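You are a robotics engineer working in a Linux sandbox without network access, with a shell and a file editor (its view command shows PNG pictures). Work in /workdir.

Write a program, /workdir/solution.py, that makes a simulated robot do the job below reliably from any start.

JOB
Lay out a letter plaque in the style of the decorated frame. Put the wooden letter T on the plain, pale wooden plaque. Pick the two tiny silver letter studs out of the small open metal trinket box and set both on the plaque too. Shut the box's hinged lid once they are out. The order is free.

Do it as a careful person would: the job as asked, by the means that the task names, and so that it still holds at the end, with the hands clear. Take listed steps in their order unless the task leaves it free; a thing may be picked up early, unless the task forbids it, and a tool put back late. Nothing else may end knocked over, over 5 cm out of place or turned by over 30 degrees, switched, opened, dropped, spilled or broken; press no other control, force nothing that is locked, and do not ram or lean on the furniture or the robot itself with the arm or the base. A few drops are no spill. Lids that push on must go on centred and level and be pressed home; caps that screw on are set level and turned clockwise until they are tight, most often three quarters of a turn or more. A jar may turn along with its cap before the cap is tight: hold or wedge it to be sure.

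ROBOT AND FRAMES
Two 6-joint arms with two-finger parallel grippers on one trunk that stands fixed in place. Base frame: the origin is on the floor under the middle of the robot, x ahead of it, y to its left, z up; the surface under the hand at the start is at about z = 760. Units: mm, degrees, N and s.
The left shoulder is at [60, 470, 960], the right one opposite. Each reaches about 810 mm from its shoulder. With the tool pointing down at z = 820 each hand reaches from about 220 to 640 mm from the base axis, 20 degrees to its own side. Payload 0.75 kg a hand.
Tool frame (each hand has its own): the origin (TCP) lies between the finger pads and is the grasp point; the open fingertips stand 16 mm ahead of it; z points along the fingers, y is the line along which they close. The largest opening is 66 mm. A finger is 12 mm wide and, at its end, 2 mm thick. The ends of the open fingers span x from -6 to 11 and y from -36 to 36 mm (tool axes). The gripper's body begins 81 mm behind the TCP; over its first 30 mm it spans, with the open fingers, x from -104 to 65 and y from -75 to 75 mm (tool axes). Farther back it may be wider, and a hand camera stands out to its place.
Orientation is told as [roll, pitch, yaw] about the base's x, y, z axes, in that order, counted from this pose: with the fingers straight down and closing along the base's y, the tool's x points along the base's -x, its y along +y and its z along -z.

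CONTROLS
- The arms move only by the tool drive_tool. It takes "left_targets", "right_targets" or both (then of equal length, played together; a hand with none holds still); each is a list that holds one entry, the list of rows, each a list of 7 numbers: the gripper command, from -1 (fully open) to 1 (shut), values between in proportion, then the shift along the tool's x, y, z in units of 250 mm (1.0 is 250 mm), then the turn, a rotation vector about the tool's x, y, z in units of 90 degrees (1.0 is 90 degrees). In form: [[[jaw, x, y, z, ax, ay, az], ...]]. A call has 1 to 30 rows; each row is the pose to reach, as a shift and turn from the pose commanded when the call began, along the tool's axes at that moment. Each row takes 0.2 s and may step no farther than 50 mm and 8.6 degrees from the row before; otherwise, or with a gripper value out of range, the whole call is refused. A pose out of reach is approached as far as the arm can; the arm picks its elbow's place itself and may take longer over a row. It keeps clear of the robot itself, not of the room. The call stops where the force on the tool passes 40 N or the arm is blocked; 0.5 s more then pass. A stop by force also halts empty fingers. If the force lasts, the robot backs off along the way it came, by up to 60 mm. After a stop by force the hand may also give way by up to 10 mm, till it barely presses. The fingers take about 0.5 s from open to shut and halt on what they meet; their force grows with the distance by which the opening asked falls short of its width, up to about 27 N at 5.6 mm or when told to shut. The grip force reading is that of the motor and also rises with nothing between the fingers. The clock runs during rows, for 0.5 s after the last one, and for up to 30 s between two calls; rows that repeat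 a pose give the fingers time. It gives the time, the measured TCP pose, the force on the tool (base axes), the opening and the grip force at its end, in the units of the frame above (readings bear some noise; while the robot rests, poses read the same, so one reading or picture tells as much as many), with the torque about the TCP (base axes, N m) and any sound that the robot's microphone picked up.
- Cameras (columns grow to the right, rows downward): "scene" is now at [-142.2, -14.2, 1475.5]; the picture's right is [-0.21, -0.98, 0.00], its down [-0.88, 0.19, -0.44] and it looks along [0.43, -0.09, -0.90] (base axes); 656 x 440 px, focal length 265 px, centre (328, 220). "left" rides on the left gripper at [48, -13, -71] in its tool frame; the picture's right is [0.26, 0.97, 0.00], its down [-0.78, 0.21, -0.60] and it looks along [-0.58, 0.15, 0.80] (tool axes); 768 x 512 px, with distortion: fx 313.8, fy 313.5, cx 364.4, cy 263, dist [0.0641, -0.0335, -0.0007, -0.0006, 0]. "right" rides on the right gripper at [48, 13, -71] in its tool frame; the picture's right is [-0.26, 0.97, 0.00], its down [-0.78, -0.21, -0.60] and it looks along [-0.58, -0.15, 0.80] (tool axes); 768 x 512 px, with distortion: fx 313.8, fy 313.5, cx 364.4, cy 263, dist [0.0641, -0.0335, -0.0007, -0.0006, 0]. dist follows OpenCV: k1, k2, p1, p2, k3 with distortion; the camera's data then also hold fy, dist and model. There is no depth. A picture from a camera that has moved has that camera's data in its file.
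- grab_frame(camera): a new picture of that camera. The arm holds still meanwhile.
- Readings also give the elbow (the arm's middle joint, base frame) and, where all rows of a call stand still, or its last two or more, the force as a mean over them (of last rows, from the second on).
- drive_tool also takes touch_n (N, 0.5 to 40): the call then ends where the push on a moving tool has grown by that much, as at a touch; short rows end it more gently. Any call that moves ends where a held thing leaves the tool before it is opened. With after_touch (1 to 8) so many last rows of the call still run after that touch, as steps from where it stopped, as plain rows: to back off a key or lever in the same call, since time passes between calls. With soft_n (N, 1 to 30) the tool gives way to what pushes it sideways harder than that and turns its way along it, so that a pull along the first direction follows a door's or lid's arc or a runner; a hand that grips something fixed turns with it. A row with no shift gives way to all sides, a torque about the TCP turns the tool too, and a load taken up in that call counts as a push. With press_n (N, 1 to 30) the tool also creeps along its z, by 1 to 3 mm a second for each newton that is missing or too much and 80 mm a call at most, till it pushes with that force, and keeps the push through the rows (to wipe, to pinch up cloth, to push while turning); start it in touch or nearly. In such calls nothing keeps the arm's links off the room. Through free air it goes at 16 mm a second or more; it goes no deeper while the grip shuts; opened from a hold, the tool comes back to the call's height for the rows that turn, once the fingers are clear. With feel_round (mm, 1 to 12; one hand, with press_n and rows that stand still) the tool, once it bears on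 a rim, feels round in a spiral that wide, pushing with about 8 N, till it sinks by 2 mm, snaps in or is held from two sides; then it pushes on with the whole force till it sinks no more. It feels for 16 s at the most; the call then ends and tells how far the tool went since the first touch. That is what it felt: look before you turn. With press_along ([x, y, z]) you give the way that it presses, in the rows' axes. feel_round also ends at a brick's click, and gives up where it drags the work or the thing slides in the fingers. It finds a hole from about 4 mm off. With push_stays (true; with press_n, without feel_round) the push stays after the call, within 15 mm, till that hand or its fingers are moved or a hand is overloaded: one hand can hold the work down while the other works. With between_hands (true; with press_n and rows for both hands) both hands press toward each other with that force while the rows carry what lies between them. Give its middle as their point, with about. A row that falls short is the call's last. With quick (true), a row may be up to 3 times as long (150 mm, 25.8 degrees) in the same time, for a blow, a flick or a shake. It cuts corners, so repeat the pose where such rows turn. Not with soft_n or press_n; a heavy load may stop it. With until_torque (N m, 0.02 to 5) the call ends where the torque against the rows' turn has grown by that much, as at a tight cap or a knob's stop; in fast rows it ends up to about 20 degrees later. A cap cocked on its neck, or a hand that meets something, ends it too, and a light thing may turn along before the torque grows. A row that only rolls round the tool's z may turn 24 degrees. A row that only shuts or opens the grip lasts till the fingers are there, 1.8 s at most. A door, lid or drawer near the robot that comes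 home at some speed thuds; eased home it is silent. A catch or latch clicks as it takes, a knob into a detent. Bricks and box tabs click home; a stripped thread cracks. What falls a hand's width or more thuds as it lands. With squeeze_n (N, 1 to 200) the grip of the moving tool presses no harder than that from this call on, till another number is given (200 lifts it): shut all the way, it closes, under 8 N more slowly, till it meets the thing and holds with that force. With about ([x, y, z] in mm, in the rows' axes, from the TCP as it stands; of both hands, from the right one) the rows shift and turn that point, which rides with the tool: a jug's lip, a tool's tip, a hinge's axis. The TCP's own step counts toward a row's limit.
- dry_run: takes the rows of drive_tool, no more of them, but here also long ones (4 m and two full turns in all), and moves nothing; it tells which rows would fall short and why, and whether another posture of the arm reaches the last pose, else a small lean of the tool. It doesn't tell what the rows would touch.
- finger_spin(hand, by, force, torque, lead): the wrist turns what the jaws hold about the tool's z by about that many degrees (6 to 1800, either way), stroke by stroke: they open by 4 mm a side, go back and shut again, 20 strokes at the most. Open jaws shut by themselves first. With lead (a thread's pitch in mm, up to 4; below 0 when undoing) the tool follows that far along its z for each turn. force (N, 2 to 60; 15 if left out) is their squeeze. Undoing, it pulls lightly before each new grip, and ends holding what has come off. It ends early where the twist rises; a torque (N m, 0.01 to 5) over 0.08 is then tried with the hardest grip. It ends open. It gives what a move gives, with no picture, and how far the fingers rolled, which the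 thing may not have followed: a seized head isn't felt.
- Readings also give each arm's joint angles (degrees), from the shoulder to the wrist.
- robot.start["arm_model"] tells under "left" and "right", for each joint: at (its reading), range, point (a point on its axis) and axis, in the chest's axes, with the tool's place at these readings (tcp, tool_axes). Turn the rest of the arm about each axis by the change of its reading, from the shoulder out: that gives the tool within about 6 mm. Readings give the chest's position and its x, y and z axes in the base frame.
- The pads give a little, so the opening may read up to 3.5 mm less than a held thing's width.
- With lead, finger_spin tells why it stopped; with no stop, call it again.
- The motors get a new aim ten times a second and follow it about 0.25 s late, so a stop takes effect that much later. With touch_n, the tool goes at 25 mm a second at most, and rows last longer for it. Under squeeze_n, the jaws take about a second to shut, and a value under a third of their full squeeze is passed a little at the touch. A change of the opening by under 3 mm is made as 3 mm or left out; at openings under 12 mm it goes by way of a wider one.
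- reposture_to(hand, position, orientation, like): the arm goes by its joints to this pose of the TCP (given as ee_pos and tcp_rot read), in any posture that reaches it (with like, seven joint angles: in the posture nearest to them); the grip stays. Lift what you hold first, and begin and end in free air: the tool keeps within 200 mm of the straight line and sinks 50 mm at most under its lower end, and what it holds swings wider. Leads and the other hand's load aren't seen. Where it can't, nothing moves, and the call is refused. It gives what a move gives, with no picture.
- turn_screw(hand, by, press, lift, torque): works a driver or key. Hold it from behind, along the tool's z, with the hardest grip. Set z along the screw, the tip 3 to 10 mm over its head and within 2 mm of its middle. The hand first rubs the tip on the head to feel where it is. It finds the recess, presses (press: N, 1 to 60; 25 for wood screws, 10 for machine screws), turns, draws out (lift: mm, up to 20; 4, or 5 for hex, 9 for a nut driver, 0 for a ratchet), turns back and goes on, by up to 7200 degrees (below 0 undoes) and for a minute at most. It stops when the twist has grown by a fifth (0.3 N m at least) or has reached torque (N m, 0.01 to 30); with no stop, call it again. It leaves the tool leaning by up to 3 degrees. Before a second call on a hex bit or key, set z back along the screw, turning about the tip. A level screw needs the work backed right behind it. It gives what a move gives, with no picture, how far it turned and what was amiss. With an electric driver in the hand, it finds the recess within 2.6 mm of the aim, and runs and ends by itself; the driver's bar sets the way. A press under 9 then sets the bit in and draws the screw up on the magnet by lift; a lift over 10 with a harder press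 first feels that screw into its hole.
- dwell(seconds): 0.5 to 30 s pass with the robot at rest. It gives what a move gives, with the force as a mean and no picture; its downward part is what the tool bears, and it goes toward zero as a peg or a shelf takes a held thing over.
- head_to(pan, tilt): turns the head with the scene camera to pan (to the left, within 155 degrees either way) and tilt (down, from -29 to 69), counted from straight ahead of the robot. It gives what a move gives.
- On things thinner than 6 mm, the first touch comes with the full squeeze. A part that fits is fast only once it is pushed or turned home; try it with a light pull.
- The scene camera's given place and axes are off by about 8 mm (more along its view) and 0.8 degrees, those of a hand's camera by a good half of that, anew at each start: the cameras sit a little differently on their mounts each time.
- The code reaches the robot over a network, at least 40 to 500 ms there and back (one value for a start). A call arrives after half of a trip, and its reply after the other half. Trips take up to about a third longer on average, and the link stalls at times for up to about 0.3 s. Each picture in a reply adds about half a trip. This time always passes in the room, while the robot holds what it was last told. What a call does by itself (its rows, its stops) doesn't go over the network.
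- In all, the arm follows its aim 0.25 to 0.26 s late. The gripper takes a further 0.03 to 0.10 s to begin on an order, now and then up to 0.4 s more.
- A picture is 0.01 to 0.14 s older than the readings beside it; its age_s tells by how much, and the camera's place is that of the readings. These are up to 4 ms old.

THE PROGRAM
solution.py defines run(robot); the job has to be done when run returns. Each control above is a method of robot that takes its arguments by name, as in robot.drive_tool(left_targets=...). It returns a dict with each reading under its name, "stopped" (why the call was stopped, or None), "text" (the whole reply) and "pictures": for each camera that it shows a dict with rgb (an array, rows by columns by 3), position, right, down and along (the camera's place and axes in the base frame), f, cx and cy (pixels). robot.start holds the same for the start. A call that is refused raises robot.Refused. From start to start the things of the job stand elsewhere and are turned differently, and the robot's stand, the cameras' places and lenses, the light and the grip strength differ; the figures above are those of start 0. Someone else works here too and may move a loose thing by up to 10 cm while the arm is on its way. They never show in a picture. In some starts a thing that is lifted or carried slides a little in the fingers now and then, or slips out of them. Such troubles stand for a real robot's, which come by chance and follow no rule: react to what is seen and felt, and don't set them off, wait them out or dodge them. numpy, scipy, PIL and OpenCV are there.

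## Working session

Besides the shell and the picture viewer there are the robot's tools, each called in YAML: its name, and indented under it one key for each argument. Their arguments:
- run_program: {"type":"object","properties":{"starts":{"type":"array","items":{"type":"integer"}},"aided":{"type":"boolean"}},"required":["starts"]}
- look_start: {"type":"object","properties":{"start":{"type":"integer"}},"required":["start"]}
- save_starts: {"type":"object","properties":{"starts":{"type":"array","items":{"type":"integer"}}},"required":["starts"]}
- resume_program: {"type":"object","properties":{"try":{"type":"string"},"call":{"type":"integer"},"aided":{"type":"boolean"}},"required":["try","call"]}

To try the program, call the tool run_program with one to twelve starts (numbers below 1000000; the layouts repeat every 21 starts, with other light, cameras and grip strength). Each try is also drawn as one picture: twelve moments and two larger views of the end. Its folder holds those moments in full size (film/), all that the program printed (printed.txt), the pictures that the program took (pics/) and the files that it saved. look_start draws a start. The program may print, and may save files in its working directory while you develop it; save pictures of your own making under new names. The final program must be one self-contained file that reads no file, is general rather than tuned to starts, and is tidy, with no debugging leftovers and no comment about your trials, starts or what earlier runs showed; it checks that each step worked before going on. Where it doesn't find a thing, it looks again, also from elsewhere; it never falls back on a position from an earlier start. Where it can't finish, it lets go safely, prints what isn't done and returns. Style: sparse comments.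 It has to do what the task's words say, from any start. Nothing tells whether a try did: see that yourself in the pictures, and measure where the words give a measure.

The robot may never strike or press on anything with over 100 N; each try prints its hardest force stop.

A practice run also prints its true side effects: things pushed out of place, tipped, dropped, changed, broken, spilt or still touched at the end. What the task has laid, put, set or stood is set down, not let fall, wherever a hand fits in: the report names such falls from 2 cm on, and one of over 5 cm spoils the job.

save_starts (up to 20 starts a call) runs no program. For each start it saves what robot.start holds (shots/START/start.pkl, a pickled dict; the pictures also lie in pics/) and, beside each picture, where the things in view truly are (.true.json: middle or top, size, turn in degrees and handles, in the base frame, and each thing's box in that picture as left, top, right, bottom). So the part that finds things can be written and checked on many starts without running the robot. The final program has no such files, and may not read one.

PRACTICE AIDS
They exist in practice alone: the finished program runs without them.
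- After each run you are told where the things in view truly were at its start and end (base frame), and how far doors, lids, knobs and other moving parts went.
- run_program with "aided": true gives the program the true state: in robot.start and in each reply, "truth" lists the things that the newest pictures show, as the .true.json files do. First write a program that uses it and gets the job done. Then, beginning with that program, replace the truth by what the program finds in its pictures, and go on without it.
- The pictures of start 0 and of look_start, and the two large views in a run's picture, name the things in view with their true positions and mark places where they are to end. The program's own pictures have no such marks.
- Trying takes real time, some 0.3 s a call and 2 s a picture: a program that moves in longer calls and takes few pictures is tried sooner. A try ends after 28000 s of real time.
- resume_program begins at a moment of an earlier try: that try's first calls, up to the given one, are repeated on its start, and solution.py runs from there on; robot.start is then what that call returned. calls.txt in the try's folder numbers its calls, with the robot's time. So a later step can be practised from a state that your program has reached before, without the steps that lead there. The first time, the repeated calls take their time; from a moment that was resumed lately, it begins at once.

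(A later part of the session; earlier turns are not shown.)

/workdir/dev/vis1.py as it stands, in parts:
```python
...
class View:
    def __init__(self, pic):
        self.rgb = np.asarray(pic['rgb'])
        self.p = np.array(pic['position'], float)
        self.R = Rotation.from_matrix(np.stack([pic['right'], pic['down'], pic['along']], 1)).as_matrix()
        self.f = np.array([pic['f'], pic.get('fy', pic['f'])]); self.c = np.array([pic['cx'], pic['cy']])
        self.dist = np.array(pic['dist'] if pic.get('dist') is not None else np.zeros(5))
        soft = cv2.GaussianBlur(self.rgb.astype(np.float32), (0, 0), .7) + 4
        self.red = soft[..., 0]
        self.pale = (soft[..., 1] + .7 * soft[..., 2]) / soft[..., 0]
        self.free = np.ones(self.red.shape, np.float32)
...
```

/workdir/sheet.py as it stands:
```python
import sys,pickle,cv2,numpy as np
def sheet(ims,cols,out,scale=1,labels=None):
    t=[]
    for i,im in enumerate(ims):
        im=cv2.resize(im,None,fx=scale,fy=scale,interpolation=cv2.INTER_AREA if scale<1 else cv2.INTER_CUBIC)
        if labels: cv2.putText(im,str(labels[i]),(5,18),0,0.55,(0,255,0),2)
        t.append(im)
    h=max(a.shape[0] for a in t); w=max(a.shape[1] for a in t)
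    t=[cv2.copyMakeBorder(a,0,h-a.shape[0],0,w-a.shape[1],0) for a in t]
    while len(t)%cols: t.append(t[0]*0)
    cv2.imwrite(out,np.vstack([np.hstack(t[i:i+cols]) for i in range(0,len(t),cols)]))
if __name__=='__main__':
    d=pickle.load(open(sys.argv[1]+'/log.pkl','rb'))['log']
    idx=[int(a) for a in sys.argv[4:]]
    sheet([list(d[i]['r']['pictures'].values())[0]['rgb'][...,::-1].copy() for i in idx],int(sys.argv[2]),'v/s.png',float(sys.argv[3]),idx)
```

View /workdir/v/s.png

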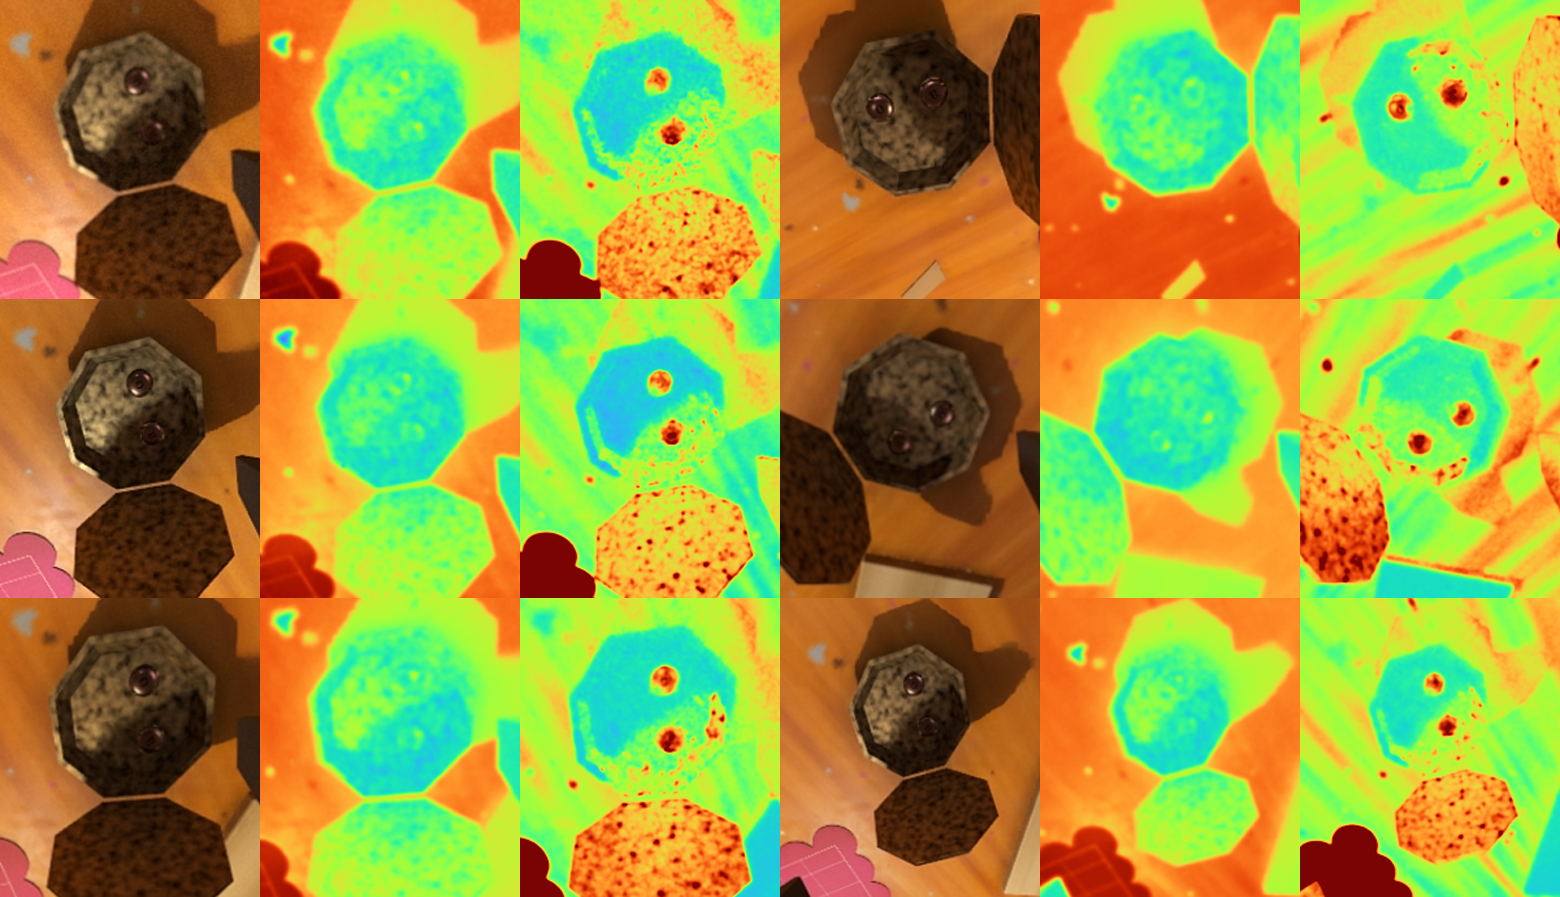

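```bash
cd /workdir
mkdir -p src; cat > src/a_geom.py <<'E'
"""Lay out the letter plaque: the T and both studs onto the plaque, then shut the trinket box.

The arms' readings are off by several degrees, so every step is steered by the hand's own
camera, which is first located from the fingertips and levelled from the plaque's outline.
"""
import cv2
import numpy as np
from scipy.ndimage import map_coordinates
from scipy.spatial.transform import Rotation

UP = np.array([0., 0., 1.])
DOWN = np.diag([-1., 1., -1.])
TABLE = 760.
PLAQUE_TOP = TABLE + 12
BOX_FLOOR = TABLE + 9
HINGE_OUT, HINGE_Z, LID_OPEN = 36.8, TABLE + 21, 105.
STUD_RADIUS, STUD_HEIGHT = 6.5, 3.
PINCH = np.array([2.5, 0., 16.2])  # middle of the fingertips, tool frame
FULL_OPENING = 66.


class Failed(Exception):
    pass


def turn(vector):
    return Rotation.from_rotvec(vector, degrees=True).as_matrix()


def rotvec(R):
    return Rotation.from_matrix(R).as_rotvec(degrees=True)


def unit(v):
    return v / (np.linalg.norm(v, axis=-1, keepdims=True) + 1e-12)


def wrap(angle, period=360):
    return (angle + period / 2) % period - period / 2


def heading(yaw):
    return np.array([np.cos(np.radians(yaw)), np.sin(np.radians(yaw)), 0.])


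def bearing(v):
    return np.degrees(np.arctan2(v[1], v[0]))


def at_height(p, z):
    return np.array([p[0], p[1], z], float)


def gap(a, b):
    return np.hypot(a[0] - b[0], a[1] - b[1])


def attitude(yaw, lean=(0., 0., 0.)):
    """Fingers down and the camera looking towards yaw, then leant by a level rotation vector."""
    return turn(lean) @ turn(UP * yaw) @ DOWN


def yaw_and_lean(R):
    axis = np.cross(-UP, R[:, 2])
    lean = unit(axis) * np.degrees(np.arctan2(np.linalg.norm(axis), -R[2, 2]))
    return bearing(-turn(-lean) @ R[:, 0]), lean


def solve(misfit, x, mean, prior, scale, rounds=4):
    """Gauss-Newton with Cauchy weights on the misfits; prior is an information matrix."""
    for _ in range(rounds):
        r = misfit(x)
        J = np.stack([(misfit(x + d) - r) / .01 for d in .01 * np.eye(len(x))], 1)
        w = 1 / (1 + (r / scale) ** 2)
        info = J.T @ (J * w[:, None]) + prior
        x = x - np.linalg.solve(info, J.T @ (w * r) + prior @ (x - mean))
    return x, misfit(x), info


E
cat > src/b_vision.py <<'E'
# ---------------------------------------------------------------- seeing

class Shape:
    """A flat outline, counter-clockwise. A pose is (x, y, yaw, height of what it lies on)."""

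    def __init__(self, corners, height, period, channel, step):
        self.corners = np.array(corners, float)
        self.height, self.period, self.channel = height, period, channel
        self.radius = np.linalg.norm(self.corners, axis=1).max()
        points, along = [], []
        for a, b in zip(self.corners, np.roll(self.corners, -1, 0)):
            length = np.linalg.norm(b - a)
            for t in np.linspace(1.8, length - 1.8, round(length / step)):
                points.append([*(a + unit(b - a) * t), 0.])
                along.append([*unit(b - a), 0.])
        self.points, self.along = np.array(points), np.array(along)
        self.out = np.cross(self.along, UP)

    def outline(self, pose):
        R = turn(UP * pose[2]).T
        return self.points @ R + at_height(pose, pose[3] + self.height), self.along @ R, self.out @ R

    def inside(self, pose, point):
        """How far a point lies inside the outline; negative outside."""
        local = turn(UP * -pose[2]) @ at_height(np.subtract(point[:2], pose[:2]), 0)
        return cv2.pointPolygonTest(self.corners.astype(np.float32), (float(local[0]), float(local[1])), True)


PLAQUE = Shape([(60, 42.5), (-60, 42.5), (-60, -42.5), (60, -42.5)], 12., 180, 'pale', 4.)
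LETTER = Shape([(35, -25), (35, 25), (20, 25), (20, 8), (-35, 8), (-35, -8), (20, -8), (20, -25)],
               8., 360, 'pale', 2.5)
BOX = Shape([38 * heading(a)[:2] for a in np.arange(22.5, 360, 45)], 20., 45, 'drab', 2.5)


def lid_outline(box, angle):
    """The lid's edge; the box's yaw points to its hinge."""
    n = heading(box[2])
    a = np.radians(angle)
    R = np.stack([n * np.cos(a) - UP * np.sin(a), np.cross(UP, n), n * np.sin(a) + UP * np.cos(a)])
    hinge = at_height(box, HINGE_Z) + HINGE_OUT * n
    return hinge + (BOX.points + [-HINGE_OUT, 0, 0]) @ R, BOX.along @ R, BOX.out @ R


class View:
    def __init__(self, picture):
        self.rgb = np.asarray(picture['rgb'], np.float32)
        axes = np.stack([picture['right'], picture['down'], picture['along']], 1)
        self.pose = np.array(picture['position'], float), Rotation.from_matrix(axes).as_matrix()
        self.focal = np.array([picture['f'], picture.get('fy', picture['f'])])
        self.centre = np.array([picture['cx'], picture['cy']])
        self.dist = np.zeros(5) if picture.get('dist') is None else picture['dist']
        r, g, b = cv2.split(cv2.GaussianBlur(self.rgb, (0, 0), .7) + 4)
        # Colour ratios hardly change in shadow; the desk is a strong orange.
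        self.pale = (g + .7 * b) / r
        self.drab = ((g + b) / 2 - r) / (r + 60) * 1.5
        self.dark = -r / 255
        self.free = np.zeros(r.shape, np.float32)
        self.free[4:-4, 4:-4] = 1

    def project(self, X, pose=None):
        p, R = pose or self.pose
        q = (X - p) @ R
        z = np.maximum(q[..., 2], 1.)
        x, y = q[..., 0] / z, q[..., 1] / z
        r2 = np.minimum(x * x + y * y, 2.6)
        k1, k2, p1, p2, k3 = self.dist
        k = 1 + r2 * (k1 + r2 * (k2 + r2 * k3))
        bent = [x * k + 2 * p1 * x * y + p2 * (r2 + 2 * x * x), y * k + p1 * (r2 + 2 * y * y) + 2 * p2 * x * y]
        return np.stack(bent, -1) * self.focal + self.centre

    @staticmethod
    def sample(image, uv):
        return map_coordinates(image, [uv[..., 1], uv[..., 0]], order=1)

    def hide(self, X, pose=None):
        hull = cv2.convexHull(np.clip(self.project(X, pose), -9999, 9999).astype(np.int32))
        cv2.fillConvexPoly(self.free, hull, 0)
        cv2.polylines(self.free, [hull], True, 0, 7)

    def from_above(self, image, centre, z, half, res):
        """The level plane z as seen from above: columns run along x, rows along y."""
        g = np.arange(-round(half / res), round(half / res) + 1) * res
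        X = np.stack(np.broadcast_arrays(centre[0] + g[None, :], centre[1] + g[:, None], z), -1)
        u, v = cv2.split(self.project(X).astype(np.float32))
        return cv2.remap(image, u, v, cv2.INTER_LINEAR), cv2.remap(self.free, u, v, cv2.INTER_LINEAR) > .99, g

    def edges(self, image, outline, reach, pose=None, least=.05):
        """For each outline point, the nearby place where the image drops outwards."""
        X, along, out = outline
        u = self.project(X, pose)
        t = unit(self.project(X + .5 * along, pose) - u)
        n = t[:, ::-1] * [1, -1]
        n *= np.sign(((self.project(X + .5 * out, pose) - u) * n).sum(1))[:, None]
        s = np.arange(-reach - 1, reach + 1.01, .5)
        uv = u[:, None] + n[:, None] * s[None, :, None]
        value = sum(self.sample(image, uv + k * t[:, None]) for k in (-1.5, 0, 1.5)) / 3
        free = self.sample(self.free, uv) > .99
        drop = (value[:, :-4] - value[:, 4:]) * (free[:, :-4] & free[:, 4:])
        k = (drop * (1 - .3 * (s[2:-2] / reach) ** 2)).argmax(1)
        i, j = np.arange(len(u)), np.clip(k, 1, drop.shape[1] - 2)
        a, b, c = drop[i, j - 1], drop[i, j], drop[i, j + 1]
        offset = s[2:-2][j] + .5 * np.clip(.5 * (a - c) / np.minimum(a - 2 * b + c, -1e-9), -1, 1)
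        seen = free[:, len(s) // 2 - 3] & free[:, len(s) // 2 + 3]
        return u + n * offset[:, None], n, seen & (b > least) & (j == k), seen


def finger_outline():
    """The silhouette of the open fingertips, tool frame."""
    X, along, out = [], [], []
    for s in (-1, 1):
        front, back = (np.array([x, s * (FULL_OPENING / 2 + .3), PINCH[2]]) for x in (7.5, -2.4))
        for origin, step, span, outward in (
                (back, front - back, (.15, .85), (0, 0, 1)),
                (front + [0, 2 * s, 0], np.array([.24, .335 * s, -1]), (2, 24), (1, s, 0)),
                (back, np.array([-.33, .09 * s, -1]), (2, 34), (-1, 0, 0))):
            for t in np.linspace(*span, 13):
                X.append(origin + t * step)
                along.append(unit(step))
                out.append(outward)
    return np.array(X), np.array(along), np.array(out, float)


def fit_mount(view, mount):
    """The camera's true place on the hand, and the share of the fingers' outline that agrees."""
    outline = finger_outline()
    prior = np.diag(np.array([6, 6, 6, .3, .3, .3]) ** -2.)

    def pose(x):
        return mount[0] + x[:3], turn(x[3:]) @ mount[1]

    fits = []
    for slide in (0, -7, 7, -14, 14):
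        x = np.r_[slide * mount[1][:, 2], 0, 0, 0]
        for reach in (24, 16, 10, 6, 3, 3):
            e, n, ok, _ = view.edges(view.dark, outline, reach, pose(x))
            x, r, _ = solve(lambda x: ((view.project(outline[0][ok], pose(x)) - e[ok]) * n[ok]).sum(1),
                            x, 0, prior, max(.5, reach / 5))
        fits.append((pose(x), (abs(r) < 1).sum() / len(ok)))
        if fits[-1][1] > .92:
            break
    return max(fits, key=lambda fit: fit[1])


def hide_fingers(view, mount, opening):
    for s in (-1, 1):
        def cut(z, xs, ys):
            return [(x, s * (opening / 2 + y), z) for x in xs for y in ys]

        tip, middle = cut(PINCH[2], (-2.4, 7.5), (0, 2.3)), cut(-18, (-14, 15.8), (3, 14))
        root = cut(-45, (-23, 23), (5, 26))
        for part in (tip + middle, middle + root, cut(-28, (-17, 18), (4, 24)) + root + cut(-45, (-20, 20), (50,))):
            view.hide(np.array(part, float), mount)


def candidates(view, shape, centre, half, base, count, res=2.):
    """The poses within half of centre at which the picture's gradients best follow the outline."""
    image, free, g = view.from_above(getattr(view, shape.channel), centre, base + shape.height,
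                                     half + shape.radius, res)
    free = cv2.erode(free.astype(np.uint8), np.ones((3, 3)))
    slopes = [cv2.Sobel(image, cv2.CV_32F, i, 1 - i, scale=.125) * free for i in (1, 0)]
    slopes = [cv2.GaussianBlur(s / (np.hypot(*slopes) + .03), (0, 0), 1.2) for s in slopes]
    r = int(shape.radius / res) + 2
    yaws = np.arange(0, shape.period, 7.5)
    scores = np.zeros((len(yaws), *image.shape), np.float32)
    for score, yaw in zip(scores, yaws):
        X, _, out = shape.outline((0, 0, yaw, 0))
        for k, slope in enumerate(slopes):
            kernel = np.zeros((2 * r + 1, 2 * r + 1), np.float32)
            np.add.at(kernel, tuple(np.round(X[:, 1::-1] / res).astype(int).T + r), -out[:, k] / len(X))
            score += cv2.filter2D(slope, -1, kernel, borderType=cv2.BORDER_CONSTANT)
    scores *= np.hypot(g[:, None], g[None, :]) < half
    found = []
    for _ in range(count):
        k, i, j = np.unravel_index(scores.argmax(), scores.shape)
        found.append(np.array([centre[0] + g[j], centre[1] + g[i], yaws[k], base]))
        scores[abs(wrap(yaws - yaws[k], shape.period)) < 25, max(i - 5, 0):i + 6, max(j - 5, 0):j + 6] = 0
    return found


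class Fit:
    """An outline fitted to a picture, together with the camera's tilt about pivot and its height."""

    def __init__(self, view, shape, guess, pivot, doubt, reaches=(16, 10, 6, 4, 3)):
        def camera(x):
            R = turn([x[3], x[4], 0.])
            return pivot + UP * x[5] + R @ (view.pose[0] - pivot), R @ view.pose[1]

        def outline(x):
            return shape.outline((*x[:3], guess[3]))

        blur = 1.8 ** 2  # px^2 a point; the errors along one side are not independent
        prior = np.diag([1e-3, 1e-3, 3e-3, 0, 0, 0])
        prior[3:, 3:] = np.linalg.inv(doubt) * blur
        x = mean = np.r_[guess[:3], 0, 0, 0]
        for reach in reaches:
            e, n, ok, seen = view.edges(getattr(view, shape.channel), outline(x), reach, camera(x))
            x, r, info = solve(lambda x: ((view.project(outline(x)[0][ok], camera(x)) - e[ok]) * n[ok]).sum(1),
                               x, mean, prior, max(.7, reach / 4))
        cov = np.linalg.inv(info) * blur
        self.pose, self.camera = np.r_[x[:3], guess[3]], camera(x)
        self.correction, self.doubt = x[3:], cov[3:, 3:]
        self.seen = seen.mean()
        self.match = (abs(r) < 1.2).sum() / max(seen.sum(), 1)
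        self.score = self.match * self.seen ** .5
        given_camera = np.linalg.inv(info[:3, :3]) * blur
        self.firm = (np.diag(given_camera).max() < 2 and self.seen > .3
                     and x[3:] @ np.linalg.solve(doubt, x[3:]) < 30)


def locate(view, shape, near, half, pivot, doubt, least=.65, base=TABLE):
    """The best fit of a shape about near, or None."""
    fits = [Fit(view, shape, near, pivot, doubt)] if len(near) == 4 else []
    if not (fits and fits[0].firm and fits[0].match > .85):
        fits += [Fit(view, shape, guess, pivot, doubt) for guess in candidates(view, shape, near, half, base, 4)]
    return max((f for f in fits if f.firm and f.match > least), key=lambda f: f.score, default=None)


def find_lid(view, box):
    """The box's pose with its yaw towards the hinge, the open lid's angle and how well it fits."""
    def agreement(pose, angle):
        outline = lid_outline(pose, angle)
        e, n, ok, seen = view.edges(view.dark, outline, 4, least=.08)
        return (ok * (1 - (np.linalg.norm(e - view.project(outline[0]), axis=1) / 6) ** 2)).sum() / len(ok)

    options = [(box + [0, 0, k, 0], angle) for k in range(0, 360, 45) for angle in np.arange(75, 112, 1.5)]
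    scores = [agreement(*option) for option in options]
    return (*options[int(np.argmax(scores))], max(scores))


def find_studs(view, centre, half, base, res=.5):
    """Discs that are pinker than all that lies round them, as (place, contrast, brightness ratio)."""
    rgb, free, g = view.from_above(view.rgb, centre, base + STUD_HEIGHT - .5, half + 12, res)
    free = free.astype(np.float32)
    k = np.arange(-round(11 / res), round(11 / res) + 1) * res
    radius, angle = np.hypot(k[:, None], k[None, :]), np.degrees(np.arctan2(k[:, None], k[None, :]))

    def colour(region):
        kernel = (region / region.sum()).astype(np.float32)
        share = cv2.filter2D(free, -1, kernel)
        mean = cv2.filter2D(rgb * free[..., None], -1, kernel) / (share[..., None] + 1e-6) + 2
        return (mean[..., 0] + mean[..., 2]) / (2 * mean[..., 1]), mean.sum(2), share

    disc, ring = radius < STUD_RADIUS - .3, (radius > STUD_RADIUS + .8) & (radius < 10.5)
    pink, light, share = colour(disc)
    ring_pink, ring_light, _ = colour(ring)
    steps = []
    for a in range(0, 360, 60):
        sector = abs(wrap(angle - a)) <= 45
        inner, outer = colour(disc & sector & (radius > 3)), colour(ring & sector)
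        steps.append(np.where((inner[2] > .3) & (outer[2] > .3), inner[0] - outer[0], pink - ring_pink))
    score = (np.mean(steps, 0) + np.sort(steps, 0)[1]) / 2 * (share > .6) * (np.hypot(g[:, None], g[None, :]) < half)
    score = cv2.GaussianBlur(score, (0, 0), .5 / res)
    found = []
    while score.max() > .03 and len(found) < 12:
        i, j = np.unravel_index(score.argmax(), score.shape)
        found.append((np.array([centre[0] + g[j], centre[1] + g[i], base]), score[i, j], light[i, j] / ring_light[i, j]))
        score[np.hypot(g[:, None] - g[i], g[None, :] - g[j]) < 11] = 0
    return found


E
cat > a8.py <<'E'
import pickle,time
exec(open('src/a_geom.py').read()+open('src/b_vision.py').read())
from sheet import sheet
np.set_printoptions(suppress=True,precision=1,linewidth=200)
def rpy(r): return Rotation.from_euler('xyz', r, degrees=True).as_matrix() @ DOWN
E=pickle.load(open('v/err.pkl','rb'))
for s in (0,1,12,15,8,3):
    D=pickle.load(open(f'runs/005_start{s}/log.pkl','rb')); st=D['start']; k='right'
    v=View(st['pictures'][k]); R=rpy(st[k+'_tcp_rot']); m0=(R.T@(v.pose[0]-st[k+'_ee_pos']),R.T@v.pose[1])
    M,q=fit_mount(View(D['log'][11]['r']['pictures'][k]),m0)
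    a=[a for a in E if a['s']==s and a['k']==k][-1]; Re=a['Re']; dz=a['pe'][2]
    B=np.array([t for t in st['truth'] if t['name']=='trinket box'][0]['centre'])
    for e in D['log'][10:14]:
        v=View(e['r']['pictures'][k]); tcp=np.array(e['arm'][k+'_ee_pos'])+UP*dz; R=Re@rpy(e['arm'][k+'_tcp_rot'])
        v.pose=tcp+R@M[0],R@M[1]; hide_fingers(v,M,66); t0=time.time()
        f=locate(v,BOX,B[:2],100,tcp,np.diag([1.5,1.5,2])**2)
        if not f: print('none'); continue
        v.pose=f.camera; b,ang,sc=find_lid(v,f.pose); S=find_studs(v,b,29,BOX_FLOOR)
        print(s,'m %.2f'%f.match,f.pose[:2]-B[:2],f.correction,'lid',round(b[2],1),ang,round(sc,2),[((p-b[[0,1,3]])[:2].round(1).tolist(),round(float(c),2)) for p,c,l in S[:3]],round(time.time()-t0,1))
    v=View(D['log'][0]['r']['pictures']['scene'])
    for sh,nm,dy in((PLAQUE,'wooden plaque',0),(LETTER,'wooden letter T',90),(BOX,'trinket box',22.5)):
        t=[t for t in st['truth'] if t['name']==nm][0];t0=time.time()
        F=[Fit(v,sh,g,v.pose[0],np.diag([.01,.01,.1])**2,(3,2,2)) for g in candidates(v,sh,(400,0),400,TABLE,4,2.5)]
        print('    ',nm,[(np.r_[f.pose[:2]-t['centre'][:2],wrap(f.pose[2]-t['yaw']-dy,sh.period)].round().astype(int).tolist(),round(float(f.match),2)) for f in F],round(time.time()-t0,1))
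E
python3 a8.py
```

```text
0 m 1.00 [-2.  13.5] [0.9 0.2 0.6] lid 67.1 108.0 0.74 [([-3.5, 15.0], 0.17), ([-12.0, -10.5], 0.12), ([-23.5, 15.5], 0.04)] 0.3
0 m 0.96 [-3.5  9.1] [0.6 0.5 0.4] lid 65.6 111.0 0.61 [([-3.0, 14.5], 0.16), ([-12.5, -10.0], 0.13), ([-22.5, 17.0], 0.04)] 0.3
0 m 0.99 [-4.2  3.9] [-0.5  0.7  2.3] lid 65.0 102.0 0.49 [([-3.0, 14.5], 0.16), ([-12.5, -10.0], 0.14)] 0.3
0 m 1.00 [-3.3  8.5] [ 0.1 -0.1  1.7] lid 66.2 99.0 0.5 [([-3.5, 14.5], 0.15), ([-12.5, -10.0], 0.11), ([-26.0, 11.0], 0.04)] 0.3
     wooden plaque [([3, -15, 0], 1.0), ([169, 340, -44], 0.54), ([169, 323, -42], 0.5), ([150, 340, 48], 0.62)] 0.4
     wooden letter T [([4, -11, 0], 1.0), ([371, -212, 45], 0.77), ([342, -305, -106], 0.75), ([351, -263, 78], 0.5)] 0.6
     trinket box [([0, -17, 3], 0.82), ([175, -137, -6], 0.73), ([180, -104, -8], 0.75), ([412, 70, 2], 0.76)] 0.1
1 m 0.96 [2.4 6.8] [ 1.7 -0.   1.7] lid 67.5 108.0 0.8 [([-4.0, 15.0], 0.13), ([-12.5, -10.0], 0.12), ([22.0, 17.5], 0.04)] 0.3
1 m 0.92 [0.3 4.3] [1.5 0.6 0.5] lid 66.6 111.0 0.58 [([-3.5, 15.0], 0.16), ([-12.0, -10.0], 0.13)] 0.3
1 m 0.97 [-0.9 -2.6] [-0.6  0.6  2.1] lid 66.0 109.5 0.5 [([-4.0, 14.5], 0.15), ([-12.0, -10.0], 0.14)] 0.3
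1 m 1.00 [-0.2  2.7] [ 1. -0.  2.] lid 67.3 99.0 0.51 [([-4.0, 14.5], 0.15), ([-12.5, -10.5], 0.11)] 0.3
     wooden plaque [([4, -9, -1], 1.0), ([181, 345, 40], 0.68), ([211, 347, -51], 0.5), ([210, 329, -49], 0.51)] 0.4
     wooden letter T [([7, -8, 0], 1.0), ([325, -361, 176], 0.77), ([315, -369, -159], 0.61), ([347, -214, 28], 0.69)] 0.6
     trinket box [([0, -8, 6], 0.91), ([174, -100, -8], 0.58), ([282, 99, -15], 0.48), ([110, 489, 4], 0.41)] 0.1
12 m 1.00 [-0.8  4.8] [ 2.3 -0.3  2.8] lid 67.8 109.5 0.79 [([-4.0, 14.5], 0.15), ([-12.5, -10.5], 0.12)] 0.3
12 m 1.00 [-0.7  4.4] [ 2.5 -0.1  2.1] lid 67.5 93.0 0.62 [([-4.0, 14.5], 0.17), ([-12.0, -10.5], 0.13)] 0.3
12 m 1.00 [-0.5 -3.3] [-0.1 -0.3  3.5] lid 67.1 105.0 0.5 [([-3.5, 14.0], 0.15), ([-12.0, -10.5], 0.14)] 0.3
12 m 1.00 [-1.   2.9] [ 2.  -0.4  3. ] lid 67.6 102.0 0.51 [([-4.0, 14.5], 0.15), ([-12.5, -10.5], 0.12)] 0.3
     wooden plaque [([11, -3, 0], 1.0), ([13, -17, 0], 0.56), ([421, -182, 80], 0.64), ([422, -112, -5], 0.48)] 0.5
     wooden letter T [([14, -3, 0], 1.0), ([217, -323, 5], 0.77), ([279, -76, 39], 0.74), ([249, -229, 154], 0.75)] 0.5
     trinket box [([10, -8, 7], 0.8), ([185, -127, -7], 0.58), ([190, -95, -8], 0.67), ([295, 101, -11], 0.57)] 0.1
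15 m 0.95 [-2.7  5.5] [ 0.6  0.4 -0.3] lid 68.5 111.0 0.79 [([-4.0, 15.0], 0.16), ([-12.5, -10.5], 0.13)] 0.3
15 m 0.93 [-1.6  0.1] [ 0.4  0.8 -1.2] lid 67.4 111.0 0.6 [([-3.5, 14.5], 0.17), ([-12.5, -10.5], 0.13)] 0.3
15 m 0.96 [-0.8 -4.2] [-0.8  0.6  1. ] lid 67.1 109.5 0.53 [([-4.0, 14.5], 0.16), ([-12.0, -10.5], 0.15)] 0.3
15 m 1.00 [ 1.  -0.6] [ 0.  -0.6 -0.7] lid 68.2 108.0 0.5 [([-4.0, 15.0], 0.17), ([-12.0, -10.5], 0.12), ([-26.0, 9.5], 0.03)] 0.3
     wooden plaque [([-6, -5, -1], 1.0), ([361, 348, -31], 0.51), ([230, 349, 62], 0.67), ([230, 334, 63], 0.71)] 0.4
     wooden letter T [([-6, -11, 0], 1.0), ([304, -184, -99], 0.74), ([327, -204, 143], 0.71), ([248, -417, -132], 0.75)] 0.6
     trinket box [([-9, -2, -2], 0.42), ([251, 443, -13], 0.5), ([255, 483, -13], 0.47), ([156, -115, -8], 0.59)] 0.1
8 m 1.00 [2.3 5.3] [1.5 0.2 0.7] lid 68.1 111.0 0.78 [([-4.0, 14.0], 0.16), ([-12.0, -10.5], 0.12)] 0.3
8 m 0.96 [1.8 2.9] [ 1.5  0.3 -0.3] lid 68.5 93.0 0.61 [([-4.0, 13.5], 0.13), ([-12.0, -11.0], 0.12)] 0.3
8 m 1.00 [ 1.5 -1.6] [0.1 0.6 1.1] lid 68.2 111.0 0.51 [([-11.5, -10.5], 0.14), ([-4.0, 14.0], 0.13)] 0.3
8 m 1.00 [2.1 1.7] [ 0.9 -0.6  0.1] lid 68.6 105.0 0.53 [([-4.5, 14.5], 0.15), ([-12.0, -11.0], 0.12)] 0.3
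     wooden plaque [([-8, 7, 0], 1.0), ([352, -4, 46], 0.49), ([350, 11, 35], 0.65), ([230, -245, 36], 0.58)] 0.4
     wooden letter T [([-8, 9, 1], 1.0), ([287, -236, 40], 0.73), ([257, -328, -112], 0.78), ([264, -296, -108], 0.51)] 0.6
     trinket box [([-11, 6, 15], 0.72), ([160, -110, -11], 0.61), ([164, -79, -8], 0.69), ([269, 118, -12], 0.62)] 0.1
3 m 0.95 [1.7 6.3] [1.3 0.5 0.6] lid 68.0 109.5 0.77 [([-3.5, 14.5], 0.16), ([-12.0, -10.5], 0.14)] 0.3
3 m 0.94 [-0.   4.3] [ 1.3  0.9 -0.2] lid 67.7 94.5 0.59 [([-4.0, 13.5], 0.16), ([-12.0, -10.5], 0.15)] 0.3
3 m 0.99 [0.2 0.6] [-0.1  1.2  0.8] lid 67.4 109.5 0.51 [([-4.0, 14.5], 0.17), ([-12.0, -10.5], 0.16)] 0.3
3 m 1.00 [1.1 3.2] [0.9 0.  0.8] lid 68.2 111.0 0.52 [([-3.5, 15.0], 0.16), ([-11.5, -11.0], 0.14)] 0.3
     wooden plaque [([6, 6, 0], 1.0), ([24, 31, 1], 0.59), ([417, -56, -53], 0.64), ([412, 11, 31], 0.55)] 0.4
     wooden letter T [([6, 5, 1], 1.0), ([364, -191, -170], 0.7), ([336, -281, 36], 0.68), ([344, -239, -138], 0.5)] 0.6
     trinket box [([3, 10, -1], 0.72), ([177, -88, -8], 0.61), ([173, -111, -3], 0.67), ([280, 116, -2], 0.66)] 0.1
```

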